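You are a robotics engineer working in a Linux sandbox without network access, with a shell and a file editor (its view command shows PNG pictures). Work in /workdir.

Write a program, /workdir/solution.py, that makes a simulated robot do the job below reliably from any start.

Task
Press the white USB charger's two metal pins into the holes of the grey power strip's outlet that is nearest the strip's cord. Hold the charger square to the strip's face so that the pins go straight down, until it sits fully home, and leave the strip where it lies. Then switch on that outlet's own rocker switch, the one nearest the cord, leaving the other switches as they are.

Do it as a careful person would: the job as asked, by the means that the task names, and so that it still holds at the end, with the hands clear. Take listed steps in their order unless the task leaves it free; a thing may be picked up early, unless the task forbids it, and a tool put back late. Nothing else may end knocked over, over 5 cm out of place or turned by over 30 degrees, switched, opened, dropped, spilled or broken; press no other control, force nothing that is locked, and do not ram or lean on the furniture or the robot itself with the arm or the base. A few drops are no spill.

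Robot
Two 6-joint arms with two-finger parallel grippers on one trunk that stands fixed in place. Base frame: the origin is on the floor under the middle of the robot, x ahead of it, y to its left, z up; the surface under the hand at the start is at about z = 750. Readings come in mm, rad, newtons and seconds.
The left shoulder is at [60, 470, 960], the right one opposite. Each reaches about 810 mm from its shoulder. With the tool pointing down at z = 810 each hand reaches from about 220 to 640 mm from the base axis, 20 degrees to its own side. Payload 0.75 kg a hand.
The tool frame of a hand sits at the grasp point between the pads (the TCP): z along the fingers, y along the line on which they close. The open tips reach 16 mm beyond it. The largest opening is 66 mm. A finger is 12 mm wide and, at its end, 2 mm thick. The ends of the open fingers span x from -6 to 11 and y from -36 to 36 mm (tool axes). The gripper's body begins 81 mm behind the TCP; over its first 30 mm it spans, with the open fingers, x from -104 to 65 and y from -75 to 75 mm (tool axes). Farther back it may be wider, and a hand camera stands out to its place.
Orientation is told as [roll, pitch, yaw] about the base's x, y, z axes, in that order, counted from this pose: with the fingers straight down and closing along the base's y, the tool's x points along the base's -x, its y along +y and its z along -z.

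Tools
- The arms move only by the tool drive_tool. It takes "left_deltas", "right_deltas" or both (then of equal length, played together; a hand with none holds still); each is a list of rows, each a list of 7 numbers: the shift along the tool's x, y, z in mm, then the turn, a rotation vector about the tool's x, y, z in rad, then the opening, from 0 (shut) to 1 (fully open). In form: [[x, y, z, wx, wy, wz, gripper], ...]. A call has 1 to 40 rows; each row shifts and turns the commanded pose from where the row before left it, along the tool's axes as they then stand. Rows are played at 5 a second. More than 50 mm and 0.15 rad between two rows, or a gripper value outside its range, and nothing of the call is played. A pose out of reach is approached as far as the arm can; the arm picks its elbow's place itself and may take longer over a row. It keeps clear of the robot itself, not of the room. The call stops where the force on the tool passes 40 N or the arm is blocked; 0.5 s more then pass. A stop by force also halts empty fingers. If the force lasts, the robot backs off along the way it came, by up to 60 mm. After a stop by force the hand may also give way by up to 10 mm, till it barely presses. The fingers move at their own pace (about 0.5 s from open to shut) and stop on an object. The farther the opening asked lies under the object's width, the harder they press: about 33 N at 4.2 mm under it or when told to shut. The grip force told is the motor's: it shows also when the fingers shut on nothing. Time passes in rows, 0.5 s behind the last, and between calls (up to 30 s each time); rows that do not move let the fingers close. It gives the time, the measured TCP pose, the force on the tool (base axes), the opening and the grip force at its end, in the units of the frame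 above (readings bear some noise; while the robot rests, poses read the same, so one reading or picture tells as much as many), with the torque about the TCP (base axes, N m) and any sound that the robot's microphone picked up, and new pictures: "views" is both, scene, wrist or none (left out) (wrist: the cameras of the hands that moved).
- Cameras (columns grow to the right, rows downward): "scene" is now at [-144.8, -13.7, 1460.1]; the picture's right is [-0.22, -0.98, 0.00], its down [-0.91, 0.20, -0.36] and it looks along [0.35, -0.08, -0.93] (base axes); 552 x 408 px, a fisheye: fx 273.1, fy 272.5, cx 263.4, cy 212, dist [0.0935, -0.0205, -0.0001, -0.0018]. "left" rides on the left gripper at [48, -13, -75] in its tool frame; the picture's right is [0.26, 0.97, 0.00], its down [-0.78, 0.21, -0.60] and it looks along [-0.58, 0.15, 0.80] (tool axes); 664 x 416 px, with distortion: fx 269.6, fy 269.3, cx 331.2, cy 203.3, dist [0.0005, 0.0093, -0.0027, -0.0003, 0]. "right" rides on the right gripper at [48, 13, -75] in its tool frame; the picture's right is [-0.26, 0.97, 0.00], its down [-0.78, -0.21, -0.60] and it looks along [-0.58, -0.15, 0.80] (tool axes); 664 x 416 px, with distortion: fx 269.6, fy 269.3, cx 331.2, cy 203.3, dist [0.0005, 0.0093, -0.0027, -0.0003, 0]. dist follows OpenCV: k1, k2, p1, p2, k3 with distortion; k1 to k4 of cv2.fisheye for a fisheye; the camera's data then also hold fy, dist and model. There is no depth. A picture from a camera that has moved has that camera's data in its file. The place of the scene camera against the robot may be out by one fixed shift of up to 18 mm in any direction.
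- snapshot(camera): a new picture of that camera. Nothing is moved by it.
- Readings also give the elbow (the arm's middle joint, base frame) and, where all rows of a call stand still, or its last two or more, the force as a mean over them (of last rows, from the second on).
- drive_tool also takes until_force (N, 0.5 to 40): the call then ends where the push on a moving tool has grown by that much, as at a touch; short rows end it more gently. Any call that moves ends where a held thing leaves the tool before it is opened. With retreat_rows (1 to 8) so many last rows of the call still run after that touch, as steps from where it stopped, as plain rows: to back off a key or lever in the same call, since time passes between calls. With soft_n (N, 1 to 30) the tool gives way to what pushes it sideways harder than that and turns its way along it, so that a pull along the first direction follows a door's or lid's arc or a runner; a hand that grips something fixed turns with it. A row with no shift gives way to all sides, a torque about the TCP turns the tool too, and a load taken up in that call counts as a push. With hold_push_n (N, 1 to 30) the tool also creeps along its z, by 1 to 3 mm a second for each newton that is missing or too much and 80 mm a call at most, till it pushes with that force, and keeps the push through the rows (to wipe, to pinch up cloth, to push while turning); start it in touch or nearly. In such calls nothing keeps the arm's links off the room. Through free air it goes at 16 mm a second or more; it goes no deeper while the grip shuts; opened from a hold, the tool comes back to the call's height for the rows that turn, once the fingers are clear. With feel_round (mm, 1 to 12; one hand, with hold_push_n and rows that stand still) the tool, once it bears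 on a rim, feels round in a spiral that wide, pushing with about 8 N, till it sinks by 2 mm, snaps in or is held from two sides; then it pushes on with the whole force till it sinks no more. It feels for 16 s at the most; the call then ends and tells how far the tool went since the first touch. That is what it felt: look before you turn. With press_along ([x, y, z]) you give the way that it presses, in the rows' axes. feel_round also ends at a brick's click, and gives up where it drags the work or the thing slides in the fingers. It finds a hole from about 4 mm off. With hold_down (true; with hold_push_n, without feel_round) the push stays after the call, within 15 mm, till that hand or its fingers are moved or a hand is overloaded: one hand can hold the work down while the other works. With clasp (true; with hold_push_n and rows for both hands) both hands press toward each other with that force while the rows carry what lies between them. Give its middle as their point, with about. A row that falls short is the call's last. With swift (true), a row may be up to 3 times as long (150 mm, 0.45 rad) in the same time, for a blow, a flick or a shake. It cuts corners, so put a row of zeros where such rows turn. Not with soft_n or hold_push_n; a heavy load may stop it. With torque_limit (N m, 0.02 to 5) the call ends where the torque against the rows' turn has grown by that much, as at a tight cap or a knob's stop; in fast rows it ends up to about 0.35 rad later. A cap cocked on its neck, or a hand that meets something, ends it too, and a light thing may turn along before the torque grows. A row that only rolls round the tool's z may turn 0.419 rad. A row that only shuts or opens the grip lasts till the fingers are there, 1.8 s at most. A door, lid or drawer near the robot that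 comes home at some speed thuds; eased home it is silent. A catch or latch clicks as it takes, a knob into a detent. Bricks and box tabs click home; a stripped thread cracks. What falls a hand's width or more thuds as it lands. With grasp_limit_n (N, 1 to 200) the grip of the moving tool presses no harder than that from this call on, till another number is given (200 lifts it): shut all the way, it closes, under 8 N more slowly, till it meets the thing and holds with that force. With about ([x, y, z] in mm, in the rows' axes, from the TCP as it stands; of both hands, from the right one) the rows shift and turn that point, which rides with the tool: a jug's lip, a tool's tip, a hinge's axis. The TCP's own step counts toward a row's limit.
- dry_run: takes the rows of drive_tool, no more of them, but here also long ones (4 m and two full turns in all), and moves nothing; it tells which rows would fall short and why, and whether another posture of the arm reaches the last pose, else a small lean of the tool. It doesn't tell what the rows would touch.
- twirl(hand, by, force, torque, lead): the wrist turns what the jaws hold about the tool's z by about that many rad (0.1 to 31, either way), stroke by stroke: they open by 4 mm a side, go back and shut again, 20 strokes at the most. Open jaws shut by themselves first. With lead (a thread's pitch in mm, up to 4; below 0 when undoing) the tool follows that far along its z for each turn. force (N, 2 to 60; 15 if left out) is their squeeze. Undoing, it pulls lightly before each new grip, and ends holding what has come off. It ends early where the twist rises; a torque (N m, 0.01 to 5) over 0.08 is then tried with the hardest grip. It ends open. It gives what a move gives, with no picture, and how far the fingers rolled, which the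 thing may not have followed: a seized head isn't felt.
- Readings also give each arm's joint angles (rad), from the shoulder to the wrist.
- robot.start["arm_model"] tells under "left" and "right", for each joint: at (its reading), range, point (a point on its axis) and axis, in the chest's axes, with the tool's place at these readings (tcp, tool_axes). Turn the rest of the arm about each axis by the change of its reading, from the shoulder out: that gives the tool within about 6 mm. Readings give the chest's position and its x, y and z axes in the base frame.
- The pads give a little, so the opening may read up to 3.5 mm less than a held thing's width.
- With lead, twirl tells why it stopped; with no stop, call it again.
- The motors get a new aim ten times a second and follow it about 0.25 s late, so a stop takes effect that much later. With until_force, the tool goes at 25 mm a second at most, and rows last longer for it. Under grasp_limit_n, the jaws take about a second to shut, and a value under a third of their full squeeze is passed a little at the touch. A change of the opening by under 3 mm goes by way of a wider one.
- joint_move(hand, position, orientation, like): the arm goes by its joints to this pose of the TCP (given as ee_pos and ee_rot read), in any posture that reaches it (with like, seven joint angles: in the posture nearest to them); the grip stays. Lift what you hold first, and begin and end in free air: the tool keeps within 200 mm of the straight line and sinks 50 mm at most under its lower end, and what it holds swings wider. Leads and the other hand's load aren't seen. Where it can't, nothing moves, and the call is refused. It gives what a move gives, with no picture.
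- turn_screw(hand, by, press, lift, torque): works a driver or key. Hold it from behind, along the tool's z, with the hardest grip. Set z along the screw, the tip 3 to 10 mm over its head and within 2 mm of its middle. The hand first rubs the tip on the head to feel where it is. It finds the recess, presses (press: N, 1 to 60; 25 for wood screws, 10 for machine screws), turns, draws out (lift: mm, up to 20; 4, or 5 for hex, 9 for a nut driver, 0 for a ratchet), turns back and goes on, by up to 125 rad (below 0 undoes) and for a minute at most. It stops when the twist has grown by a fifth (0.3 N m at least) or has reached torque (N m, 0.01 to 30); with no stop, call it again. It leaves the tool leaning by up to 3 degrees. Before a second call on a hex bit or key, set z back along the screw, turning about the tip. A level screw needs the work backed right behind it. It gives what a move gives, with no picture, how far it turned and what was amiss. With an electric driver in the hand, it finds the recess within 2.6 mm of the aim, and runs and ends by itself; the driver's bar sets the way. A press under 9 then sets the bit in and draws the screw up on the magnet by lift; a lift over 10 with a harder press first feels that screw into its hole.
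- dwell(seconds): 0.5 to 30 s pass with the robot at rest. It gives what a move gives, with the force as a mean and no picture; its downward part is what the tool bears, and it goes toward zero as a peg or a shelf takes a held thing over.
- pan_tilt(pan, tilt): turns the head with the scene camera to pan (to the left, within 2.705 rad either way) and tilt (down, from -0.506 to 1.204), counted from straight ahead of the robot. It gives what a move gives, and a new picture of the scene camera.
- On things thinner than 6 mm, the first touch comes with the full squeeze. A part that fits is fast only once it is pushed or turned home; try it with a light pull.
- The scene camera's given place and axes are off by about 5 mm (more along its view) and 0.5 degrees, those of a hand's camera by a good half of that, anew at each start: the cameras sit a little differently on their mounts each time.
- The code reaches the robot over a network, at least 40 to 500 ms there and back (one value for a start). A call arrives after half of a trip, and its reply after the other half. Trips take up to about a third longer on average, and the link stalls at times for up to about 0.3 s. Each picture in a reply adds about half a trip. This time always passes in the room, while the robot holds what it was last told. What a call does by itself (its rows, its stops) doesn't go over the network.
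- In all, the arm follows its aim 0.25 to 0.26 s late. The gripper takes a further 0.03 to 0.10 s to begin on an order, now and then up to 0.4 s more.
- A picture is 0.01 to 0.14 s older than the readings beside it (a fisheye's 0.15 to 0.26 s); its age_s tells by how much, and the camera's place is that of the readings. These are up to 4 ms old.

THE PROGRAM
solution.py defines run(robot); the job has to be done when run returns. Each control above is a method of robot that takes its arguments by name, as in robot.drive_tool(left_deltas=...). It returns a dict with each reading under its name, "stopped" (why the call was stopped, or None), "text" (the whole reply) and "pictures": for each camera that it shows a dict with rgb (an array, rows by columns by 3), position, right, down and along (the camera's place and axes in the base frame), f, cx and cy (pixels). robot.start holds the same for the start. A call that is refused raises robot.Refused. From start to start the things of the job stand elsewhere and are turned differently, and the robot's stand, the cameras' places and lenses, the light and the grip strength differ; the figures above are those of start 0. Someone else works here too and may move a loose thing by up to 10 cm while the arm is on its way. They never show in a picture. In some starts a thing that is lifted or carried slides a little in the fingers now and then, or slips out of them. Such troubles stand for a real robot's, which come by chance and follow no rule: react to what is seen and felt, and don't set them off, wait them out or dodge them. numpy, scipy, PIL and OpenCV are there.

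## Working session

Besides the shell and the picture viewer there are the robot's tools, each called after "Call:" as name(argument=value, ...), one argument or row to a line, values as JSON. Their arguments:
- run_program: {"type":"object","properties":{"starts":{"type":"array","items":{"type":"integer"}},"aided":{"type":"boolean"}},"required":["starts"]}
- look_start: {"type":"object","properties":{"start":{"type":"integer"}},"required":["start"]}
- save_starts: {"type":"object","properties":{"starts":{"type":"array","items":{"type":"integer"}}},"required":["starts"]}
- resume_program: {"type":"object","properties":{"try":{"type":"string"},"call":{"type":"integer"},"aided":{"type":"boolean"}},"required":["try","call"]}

Start 0 reads:
time: 0.0
left_ee_pos: [276.4, 87.7, 1053.3]
left_ee_rot: [0.009, 0.005, -0.004]
left_force: [0.5, -0.4, 1.4]
left_torque: [0.0, 0.03, 0.02]
left_finger_gap: 65.9
left_grasp_force: 0.1
left_joint angles: [1.056, 0.288, 0.0, 1.208, 0.002, 1.656, 1.051]
left_elbow: [130.1, 345.8, 1231.0]
right_ee_pos: [320.0, -151.9, 1046.9]
right_ee_rot: [-0.009, 0.007, 0.0]
right_force: [0.3, -1.0, -0.2]
right_torque: [-0.01, 0.04, 0.01]
right_finger_gap: 65.9
right_grasp_force: 0.0
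right_joint angles: [0.885, 0.183, 0.0, 1.379, 0.0, 1.59, 0.885]
right_elbow: [132.1, -381.9, 1244.1]
chest position: [0.1, -0.2, 960.2]
chest axes: [[1.0, -0.0002, 0.0], [0.0002, 1.0, 0.0], [0.0, 0.0, 1.0]]
head pan, tilt: [-0.218, 1.201]
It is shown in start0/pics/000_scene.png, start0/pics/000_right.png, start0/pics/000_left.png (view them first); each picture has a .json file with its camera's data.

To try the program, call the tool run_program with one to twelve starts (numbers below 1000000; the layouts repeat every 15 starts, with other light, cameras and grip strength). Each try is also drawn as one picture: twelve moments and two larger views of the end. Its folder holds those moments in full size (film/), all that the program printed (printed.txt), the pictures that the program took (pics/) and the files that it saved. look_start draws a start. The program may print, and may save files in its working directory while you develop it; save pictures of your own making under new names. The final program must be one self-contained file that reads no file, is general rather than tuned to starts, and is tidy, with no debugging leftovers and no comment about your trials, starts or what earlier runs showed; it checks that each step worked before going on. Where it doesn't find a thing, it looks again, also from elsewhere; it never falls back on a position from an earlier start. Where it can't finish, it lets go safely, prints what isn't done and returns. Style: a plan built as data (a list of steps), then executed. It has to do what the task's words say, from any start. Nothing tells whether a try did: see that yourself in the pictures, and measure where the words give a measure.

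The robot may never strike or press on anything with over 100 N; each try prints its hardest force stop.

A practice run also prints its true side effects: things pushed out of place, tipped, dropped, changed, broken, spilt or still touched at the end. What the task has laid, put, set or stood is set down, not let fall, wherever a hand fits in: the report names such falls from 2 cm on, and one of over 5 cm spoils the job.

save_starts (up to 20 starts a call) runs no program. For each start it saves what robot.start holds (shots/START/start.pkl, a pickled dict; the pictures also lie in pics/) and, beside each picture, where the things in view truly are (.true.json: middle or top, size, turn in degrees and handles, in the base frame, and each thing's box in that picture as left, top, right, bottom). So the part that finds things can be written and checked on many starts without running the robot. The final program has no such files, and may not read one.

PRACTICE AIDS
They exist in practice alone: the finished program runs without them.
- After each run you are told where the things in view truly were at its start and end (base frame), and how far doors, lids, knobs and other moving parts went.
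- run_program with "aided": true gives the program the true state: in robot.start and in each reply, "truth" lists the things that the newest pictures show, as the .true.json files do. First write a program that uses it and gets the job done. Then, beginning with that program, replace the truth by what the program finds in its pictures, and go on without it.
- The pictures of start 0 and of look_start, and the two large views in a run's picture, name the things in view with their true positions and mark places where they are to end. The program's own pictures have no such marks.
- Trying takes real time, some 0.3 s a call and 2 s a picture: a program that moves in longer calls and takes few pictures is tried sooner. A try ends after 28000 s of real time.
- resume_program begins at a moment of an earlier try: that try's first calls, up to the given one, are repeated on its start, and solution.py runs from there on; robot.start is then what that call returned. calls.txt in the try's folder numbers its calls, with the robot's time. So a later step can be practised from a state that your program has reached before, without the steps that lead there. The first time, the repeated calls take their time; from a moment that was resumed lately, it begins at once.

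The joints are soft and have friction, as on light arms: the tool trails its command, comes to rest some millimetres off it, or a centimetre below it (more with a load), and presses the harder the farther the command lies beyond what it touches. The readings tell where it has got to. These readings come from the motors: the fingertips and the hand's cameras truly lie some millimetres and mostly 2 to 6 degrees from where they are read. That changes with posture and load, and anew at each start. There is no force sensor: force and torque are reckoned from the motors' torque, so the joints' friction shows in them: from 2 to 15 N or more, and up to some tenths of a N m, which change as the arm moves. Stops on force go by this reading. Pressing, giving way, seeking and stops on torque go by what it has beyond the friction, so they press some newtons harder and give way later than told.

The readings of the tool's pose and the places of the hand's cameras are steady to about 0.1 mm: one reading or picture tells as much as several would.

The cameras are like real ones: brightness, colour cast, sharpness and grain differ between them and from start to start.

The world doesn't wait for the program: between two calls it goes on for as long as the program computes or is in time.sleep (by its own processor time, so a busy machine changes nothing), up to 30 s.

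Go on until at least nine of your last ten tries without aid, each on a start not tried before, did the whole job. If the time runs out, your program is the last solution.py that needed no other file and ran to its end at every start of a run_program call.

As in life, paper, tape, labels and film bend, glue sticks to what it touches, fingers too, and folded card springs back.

```bash
cd /workdir; ls -laR . | head -50; cat start0/pics/*.json; nproc; free -g; python3 -c "import cv2, scipy, numpy; print(cv2.__version__, scipy.__version__, numpy.__version__)"; pip list 2>/dev/null
```

```text
.:
total 16
drwxr-xr-x  4 agent agent 4096 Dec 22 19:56 .
drwxr-xr-x 22 root  root  4096 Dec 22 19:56 ..
drwxr-xr-x  2 agent agent 4096 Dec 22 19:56 pics
drwxr-xr-x  3 agent agent 4096 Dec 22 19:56 start0

./pics:
total 8
drwxr-xr-x 2 agent agent 4096 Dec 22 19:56 .
drwxr-xr-x 4 agent agent 4096 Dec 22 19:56 ..

./start0:
total 12
drwxr-xr-x 3 agent agent 4096 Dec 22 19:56 .
drwxr-xr-x 4 agent agent 4096 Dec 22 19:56 ..
drwxr-xr-x 2 agent agent 4096 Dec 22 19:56 pics

./start0/pics:
total 1012
drwxr-xr-x 2 agent agent   4096 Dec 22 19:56 .
drwxr-xr-x 3 agent agent   4096 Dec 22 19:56 ..
-rw-r--r-- 1 agent agent    274 Jan  1  1970 000_left.json
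-rw-r--r-- 1 agent agent 375960 Jan  1  1970 000_left.png
-rw-r--r-- 1 agent agent    278 Jan  1  1970 000_right.json
-rw-r--r-- 1 agent agent 333818 Jan  1  1970 000_right.png
-rw-r--r-- 1 agent agent    275 Jan  1  1970 000_scene.json
-rw-r--r-- 1 agent agent 299904 Jan  1  1970 000_scene.png
{"position": [227.9, 74.2, 1127.8], "right": [-0.2525, 0.9675, 0.0119], "down": [0.7813, 0.1967, 0.5923], "along": [0.5708, 0.1588, -0.8056], "f": 269.6, "cx": 331.2, "cy": 203.3, "fy": 269.3, "dist": [0.0005, 0.0093, -0.0027, -0.0003, 0], "model": "radial", "age_s": 0.052}{"position": [273.0, -139.2, 1121.9], "right": [0.2555, 0.9668, -0.0091], "down": [0.7812, -0.2008, 0.5911], "along": [0.5696, -0.1581, -0.8066], "f": 269.6, "cx": 331.2, "cy": 203.3, "fy": 269.3, "dist": [0.0005, 0.0093, -0.0027, -0.0003, 0], "model": "radial", "age_s": 0.029}{"position": [-144.8, -13.7, 1460.1], "right": [-0.2158, -0.9764, 0.0], "down": [-0.9101, 0.2012, -0.3624], "along": [0.3538, -0.0782, -0.932], "f": 273.1, "cx": 263.4, "cy": 212.0, "fy": 272.5, "dist": [0.0935, -0.0205, -0.0001, -0.0018], "model": "fisheye", "age_s": 0.246}2
               total        used        free      shared  buff/cache   available
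Mem:               3           0           3           0           0           3
Swap:              0           0           0
4.12.0 1.16.1 2.3.5
```

View /workdir/start0/pics/000_scene.png

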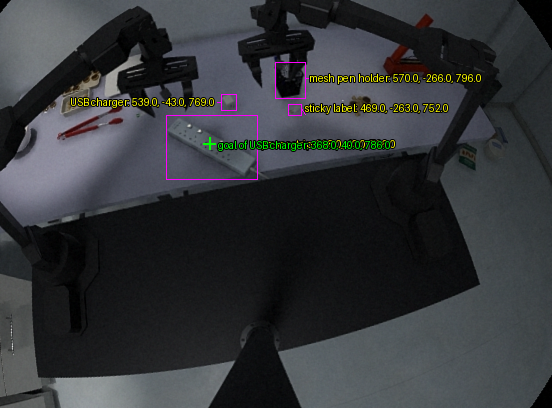

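View /workdir/start0/pics/000_right.png

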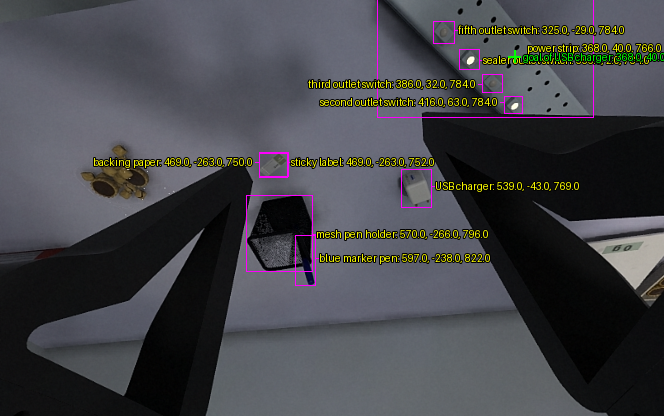

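View /workdir/start0/pics/000_left.png

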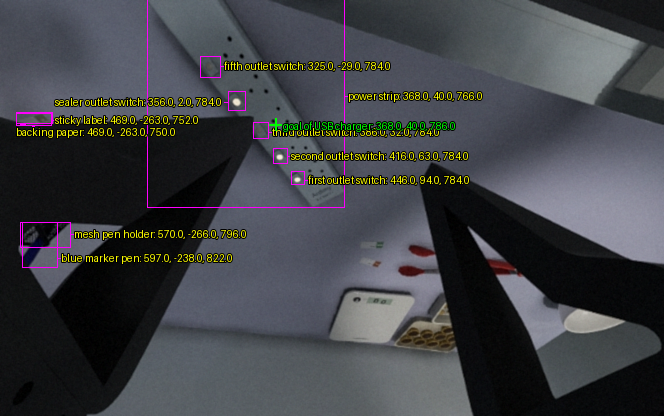

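Call:
save_starts(
  starts=[0,1,2,3,4,5,6,7,8,9,10,11,12,13,14],
)

```text
shots/0: start.pkl, pics/000_scene.true.json, pics/000_right.true.json, pics/000_left.true.json
shots/1: start.pkl, pics/000_scene.true.json, pics/000_right.true.json, pics/000_left.true.json
shots/2: start.pkl, pics/000_scene.true.json, pics/000_right.true.json, pics/000_left.true.json
shots/3: start.pkl, pics/000_scene.true.json, pics/000_right.true.json, pics/000_left.true.json
shots/4: start.pkl, pics/000_scene.true.json, pics/000_right.true.json, pics/000_left.true.json
shots/5: start.pkl, pics/000_scene.true.json, pics/000_right.true.json, pics/000_left.true.json
shots/6: start.pkl, pics/000_scene.true.json, pics/000_right.true.json, pics/000_left.true.json
shots/7: start.pkl, pics/000_scene.true.json, pics/000_right.true.json, pics/000_left.true.json
shots/8: start.pkl, pics/000_scene.true.json, pics/000_right.true.json, pics/000_left.true.json
shots/9: start.pkl, pics/000_scene.true.json, pics/000_right.true.json, pics/000_left.true.json
shots/10: start.pkl, pics/000_scene.true.json, pics/000_right.true.json, pics/000_left.true.json
shots/11: start.pkl, pics/000_scene.true.json, pics/000_right.true.json, pics/000_left.true.json
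shots/12: start.pkl, pics/000_scene.true.json, pics/000_right.true.json, pics/000_left.true.json
shots/13: start.pkl, pics/000_scene.true.json, pics/000_right.true.json, pics/000_left.true.json
shots/14: start.pkl, pics/000_scene.true.json, pics/000_right.true.json, pics/000_left.true.json
```

```bash
cd /workdir; ls shots/0 shots/0/pics; cat shots/0/pics/000_scene.true.json; echo; cat shots/0/pics/000_right.true.json; echo; python3 -c "
import pickle
s=pickle.load(open('shots/0/start.pkl','rb'))
for k,v in s.items():
    if k=='pictures':
        for c,p in v.items(): print(c,{a:(b if a!='rgb' else b.shape) for a,b in p.items()})
    else: print(k,':',v)
"
```

```text
shots/0:
pics
start.pkl

shots/0/pics:
000_left.json
000_left.png
000_left.true.json
000_right.json
000_right.png
000_right.true.json
000_scene.json
000_scene.png
000_scene.true.json
{"time_s": 0.0, "things": [{"name": "USB charger", "centre": [539.0, -43.0, 769.0], "size": [38.0, 32.0, 53.0], "yaw": -163.0, "tilt": 90, "foot_top_z": [750.0, 788.0], "box": [221, 94, 236, 110]}, {"name": "power strip", "centre": [368.0, 40.0, 766.0], "size": [64.0, 312.0, 33.0], "yaw": 135.0, "tilt": 0, "foot_top_z": [750.0, 783.0], "box": [166, 115, 257, 179]}, {"name": "fifth outlet switch", "centre": [325.0, -29.0, 784.0], "moves": "turns", "axis": [-0.71, 0.7, 0.0], "pivot": [325.0, -29.0, 783.0], "now": -11.0, "shut_open": [-11.0, 11.0]}, {"name": "sealer outlet switch", "centre": [356.0, 2.0, 784.0], "moves": "turns", "axis": [-0.71, 0.7, 0.0], "pivot": [356.0, 2.0, 783.0], "now": 11.0, "shut_open": [-11.0, 11.0]}, {"name": "third outlet switch", "centre": [386.0, 32.0, 784.0], "moves": "turns", "axis": [-0.71, 0.7, 0.0], "pivot": [386.0, 32.0, 783.0], "now": -11.0, "shut_open": [-11.0, 11.0]}, {"name": "second outlet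 switch", "centre": [416.0, 63.0, 784.0], "moves": "turns", "axis": [-0.71, 0.7, 0.0], "pivot": [416.0, 63.0, 783.0], "now": 11.0, "shut_open": [-11.0, 11.0]}, {"name": "first outlet switch", "centre": [446.0, 94.0, 784.0], "moves": "turns", "axis": [-0.71, 0.7, 0.0], "pivot": [446.0, 94.0, 783.0], "now": 11.0, "shut_open": [-11.0, 11.0]}, {"name": "sticky label", "centre": [469.0, -263.0, 752.0], "size": [45.0, 17.0, 3.0], "yaw": -59.0, "tilt": 0, "foot_top_z": [750.0, 754.0], "box": [288, 104, 301, 115]}, {"name": "backing paper", "centre": [469.0, -263.0, 750.0], "size": [47.0, 19.0, 0.0], "yaw": -59.0, "tilt": 0, "foot_top_z": [750.0, 750.0]}, {"name": "blue marker pen", "centre": [597.0, -238.0, 822.0], "size": [11.0, 10.0, 130.0], "yaw": -57.0, "tilt": 164, "foot_top_z": [758.0, 887.0]}, {"name": "mesh pen holder", "centre": [570.0, -266.0, 796.0], "size": [80.0, 80.0, 92.0], "yaw": -86.0, "tilt": 0, "foot_top_z": [750.0, 842.0], "box": [275, 62, 305, 98]}]}
{"time_s": 0.0, "things": [{"name": "USB charger", "centre": [539.0, -43.0, 769.0], "size": [38.0, 32.0, 53.0], "yaw": -163.0, "tilt": 90, "foot_top_z": [750.0, 788.0], "box": [401, 169, 431, 207]}, {"name": "power strip", "centre": [368.0, 40.0, 766.0], "size": [64.0, 312.0, 33.0], "yaw": 135.0, "tilt": 0, "foot_top_z": [750.0, 783.0], "box": [377, -17, 593, 117]}, {"name": "fifth outlet switch", "centre": [325.0, -29.0, 784.0], "moves": "turns", "axis": [-0.71, 0.7, 0.0], "pivot": [325.0, -29.0, 783.0], "now": -11.0, "shut_open": [-11.0, 11.0], "box": [433, 21, 454, 43]}, {"name": "sealer outlet switch", "centre": [356.0, 2.0, 784.0], "moves": "turns", "axis": [-0.71, 0.7, 0.0], "pivot": [356.0, 2.0, 783.0], "now": 11.0, "shut_open": [-11.0, 11.0], "box": [459, 49, 479, 69]}, {"name": "third outlet switch", "centre":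 [386.0, 32.0, 784.0], "moves": "turns", "axis": [-0.71, 0.7, 0.0], "pivot": [386.0, 32.0, 783.0], "now": -11.0, "shut_open": [-11.0, 11.0], "box": [482, 74, 502, 92]}, {"name": "second outlet switch", "centre": [416.0, 63.0, 784.0], "moves": "turns", "axis": [-0.71, 0.7, 0.0], "pivot": [416.0, 63.0, 783.0], "now": 11.0, "shut_open": [-11.0, 11.0], "box": [504, 96, 522, 113]}, {"name": "first outlet switch", "centre": [446.0, 94.0, 784.0], "moves": "turns", "axis": [-0.71, 0.7, 0.0], "pivot": [446.0, 94.0, 783.0], "now": 11.0, "shut_open": [-11.0, 11.0]}, {"name": "sticky label", "centre": [469.0, -263.0, 752.0], "size": [45.0, 17.0, 3.0], "yaw": -59.0, "tilt": 0, "foot_top_z": [750.0, 754.0], "box": [259, 153, 287, 177]}, {"name": "backing paper", "centre": [469.0, -263.0, 750.0], "size": [47.0, 19.0, 0.0], "yaw": -59.0, "tilt": 0, "foot_top_z": [750.0, 750.0], "box": [259, 152, 288, 176]}, {"name": "blue marker pen", "centre": [597.0, -238.0, 822.0], "size": [11.0, 10.0, 130.0], "yaw": -57.0, "tilt": 164, "foot_top_z": [758.0, 887.0], "box": [295, 235, 315, 285]}, {"name": "mesh pen holder", "centre": [570.0, -266.0, 796.0], "size": [80.0, 80.0, 92.0], "yaw": -86.0, "tilt": 0, "foot_top_z": [750.0, 842.0], "box": [246, 195, 312, 271]}]}
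stopped : None
text : time: 0.0
left_ee_pos: [276.4, 87.7, 1053.3]
left_ee_rot: [0.009, 0.005, -0.004]
left_force: [0.5, -0.4, 1.4]
left_torque: [0.0, 0.03, 0.02]
left_finger_gap: 65.9
left_grasp_force: 0.1
left_joint angles: [1.056, 0.288, 0.0, 1.208, 0.002, 1.656, 1.051]
left_elbow: [130.1, 345.8, 1231.0]
right_ee_pos: [320.0, -151.9, 1046.9]
right_ee_rot: [-0.009, 0.007, 0.0]
right_force: [0.3, -1.0, -0.2]
right_torque: [-0.01, 0.04, 0.01]
right_finger_gap: 65.9
right_grasp_force: 0.0
right_joint angles: [0.885, 0.183, 0.0, 1.379, 0.0, 1.59, 0.885]
right_elbow: [132.1, -381.9, 1244.1]
chest position: [0.1, -0.2, 960.2]
chest axes: [[1.0, -0.0002, 0.0], [0.0002, 1.0, 0.0], [0.0, 0.0, 1.0]]
head pan, tilt: [-0.218, 1.201]
time : 0.0
left_ee_pos : [276.4, 87.7, 1053.3]
left_ee_rot : [0.009, 0.005, -0.004]
left_force : [0.5, -0.4, 1.4]
left_torque : [0.0, 0.03, 0.02]
left_finger_gap : 65.9
left_grasp_force : 0.1
left_joint angles : [1.056, 0.288, 0.0, 1.208, 0.002, 1.656, 1.051]
left_elbow : [130.1, 345.8, 1231.0]
right_ee_pos : [320.0, -151.9, 1046.9]
right_ee_rot : [-0.009, 0.007, 0.0]
right_force : [0.3, -1.0, -0.2]
right_torque : [-0.01, 0.04, 0.01]
right_finger_gap : 65.9
right_grasp_force : 0.0
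right_joint angles : [0.885, 0.183, 0.0, 1.379, 0.0, 1.59, 0.885]
right_elbow : [132.1, -381.9, 1244.1]
chest position : [0.1, -0.2, 960.2]
chest axes : [[1.0, -0.0002, 0.0], [0.0002, 1.0, 0.0], [0.0, 0.0, 1.0]]
head pan, tilt : [-0.218, 1.201]
scene {'position': array([-144.8,  -13.7, 1460.1]), 'right': array([-0.2158, -0.9764,  0.    ]), 'down': array([-0.9101,  0.2012, -0.3624]), 'along': array([ 0.3538, -0.0782, -0.932 ]), 'f': 273.1, 'cx': 263.4, 'cy': 212.0, 'fy': 272.5, 'dist': array([ 0.0935, -0.0205, -0.0001, -0.0018]), 'model': 'fisheye', 'age_s': 0.246, 'rgb': (408, 552, 3)}
right {'position': array([ 273. , -139.2, 1121.9]), 'right': array([ 0.2555,  0.9668, -0.0091]), 'down': array([ 0.7812, -0.2008,  0.5911]), 'along': array([ 0.5696, -0.1581, -0.8066]), 'f': 269.6, 'cx': 331.2, 'cy': 203.3, 'fy': 269.3, 'dist': array([ 0.0005,  0.0093, -0.0027, -0.0003,  0.    ]), 'model': 'radial', 'age_s': 0.029, 'rgb': (416, 664, 3)}
left {'position': array([ 227.9,   74.2, 1127.8]), 'right': array([-0.2525,  0.9675,  0.0119]), 'down': array([0.7813, 0.1967, 0.5923]), 'along': array([ 0.5708,  0.1588, -0.8056]), 'f': 269.6, 'cx': 331.2, 'cy': 203.3, 'fy': 269.3, 'dist': array([ 0.0005,  0.0093, -0.0027, -0.0003,  0.    ]), 'model': 'radial', 'age_s': 0.052, 'rgb': (416, 664, 3)}
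arm_model : {'left': {'at': [1.05505, 0.28746, 0.0, 1.20829, 0.00105, 1.65702, 1.05104], 'range': [[-3.05433, 3.05433], [-1.81514, 1.22173], [0.0, 0.0], [0.03491, 3.10669], [-3.05433, 3.05433], [-1.8326, 2.19911], [-3.05433, 3.05433]], 'point': [[60.0, 470.0, -48.1], [60.0, 470.0, 0.0], [60.0, 470.0, 0.0], [130.1, 346.3, 270.8], [228.5, 172.8, 285.8], [277.7, 86.1, 293.3], [277.0, 87.0, 188.5]], 'axis': [[0.0, 0.0, -1.0], [0.8699, 0.4932, 0.0], [0.0, 0.0, 0.0], [0.8699, 0.4932, 0.0], [-0.4918, 0.8675, -0.0749], [0.87, 0.4931, -0.0011], [0.0065, -0.0092, 0.9999]], 'slides': [False, False, False, False, False, False, False], 'tcp': [276.4, 87.9, 93.5], 'tool_axes': [[-1.0, 0.0033, 0.0057], [0.0034, 1.0, 0.0092], [-0.0057, 0.0092, -0.9999]]}, 'right': {'at': [0.88558, 0.18291, 0.0, 1.37898, 0.0007, 1.59087, 0.88418], 'range': [[-3.05433, 3.05433], [-1.81514, 1.22173], [0.0, 0.0], [0.03491, 3.10669], [-3.05433, 3.05433], [-1.8326, 2.19911], [-3.05433, 3.05433]], 'point': [[60.0, -470.0, -48.0], [60.0, -470.0, 0.0], [60.0, -470.0, 0.0], [131.6, -382.4, 284.2], [258.2, -227.5, 285.9], [321.4, -150.1, 286.8], [320.6, -151.0, 182.1]], 'axis': [[0.0, 0.0, 1.0], [-0.7743, 0.6328, 0.0], [0.0, 0.0, 0.0], [-0.7743, 0.6328, 0.0], [0.6328, 0.7743, 0.0089], [-0.7743, 0.6328, 0.0006], [-0.0075, -0.0082, -0.9999]], 'slides': [False, False, False, False, False, False, False], 'tcp': [320.0, -151.8, 87.1], 'tool_axes': [[-1.0, -0.0007, 0.0068], [-0.0008, 1.0, -0.0082], [-0.0068, -0.0082, -0.9999]]}}
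```

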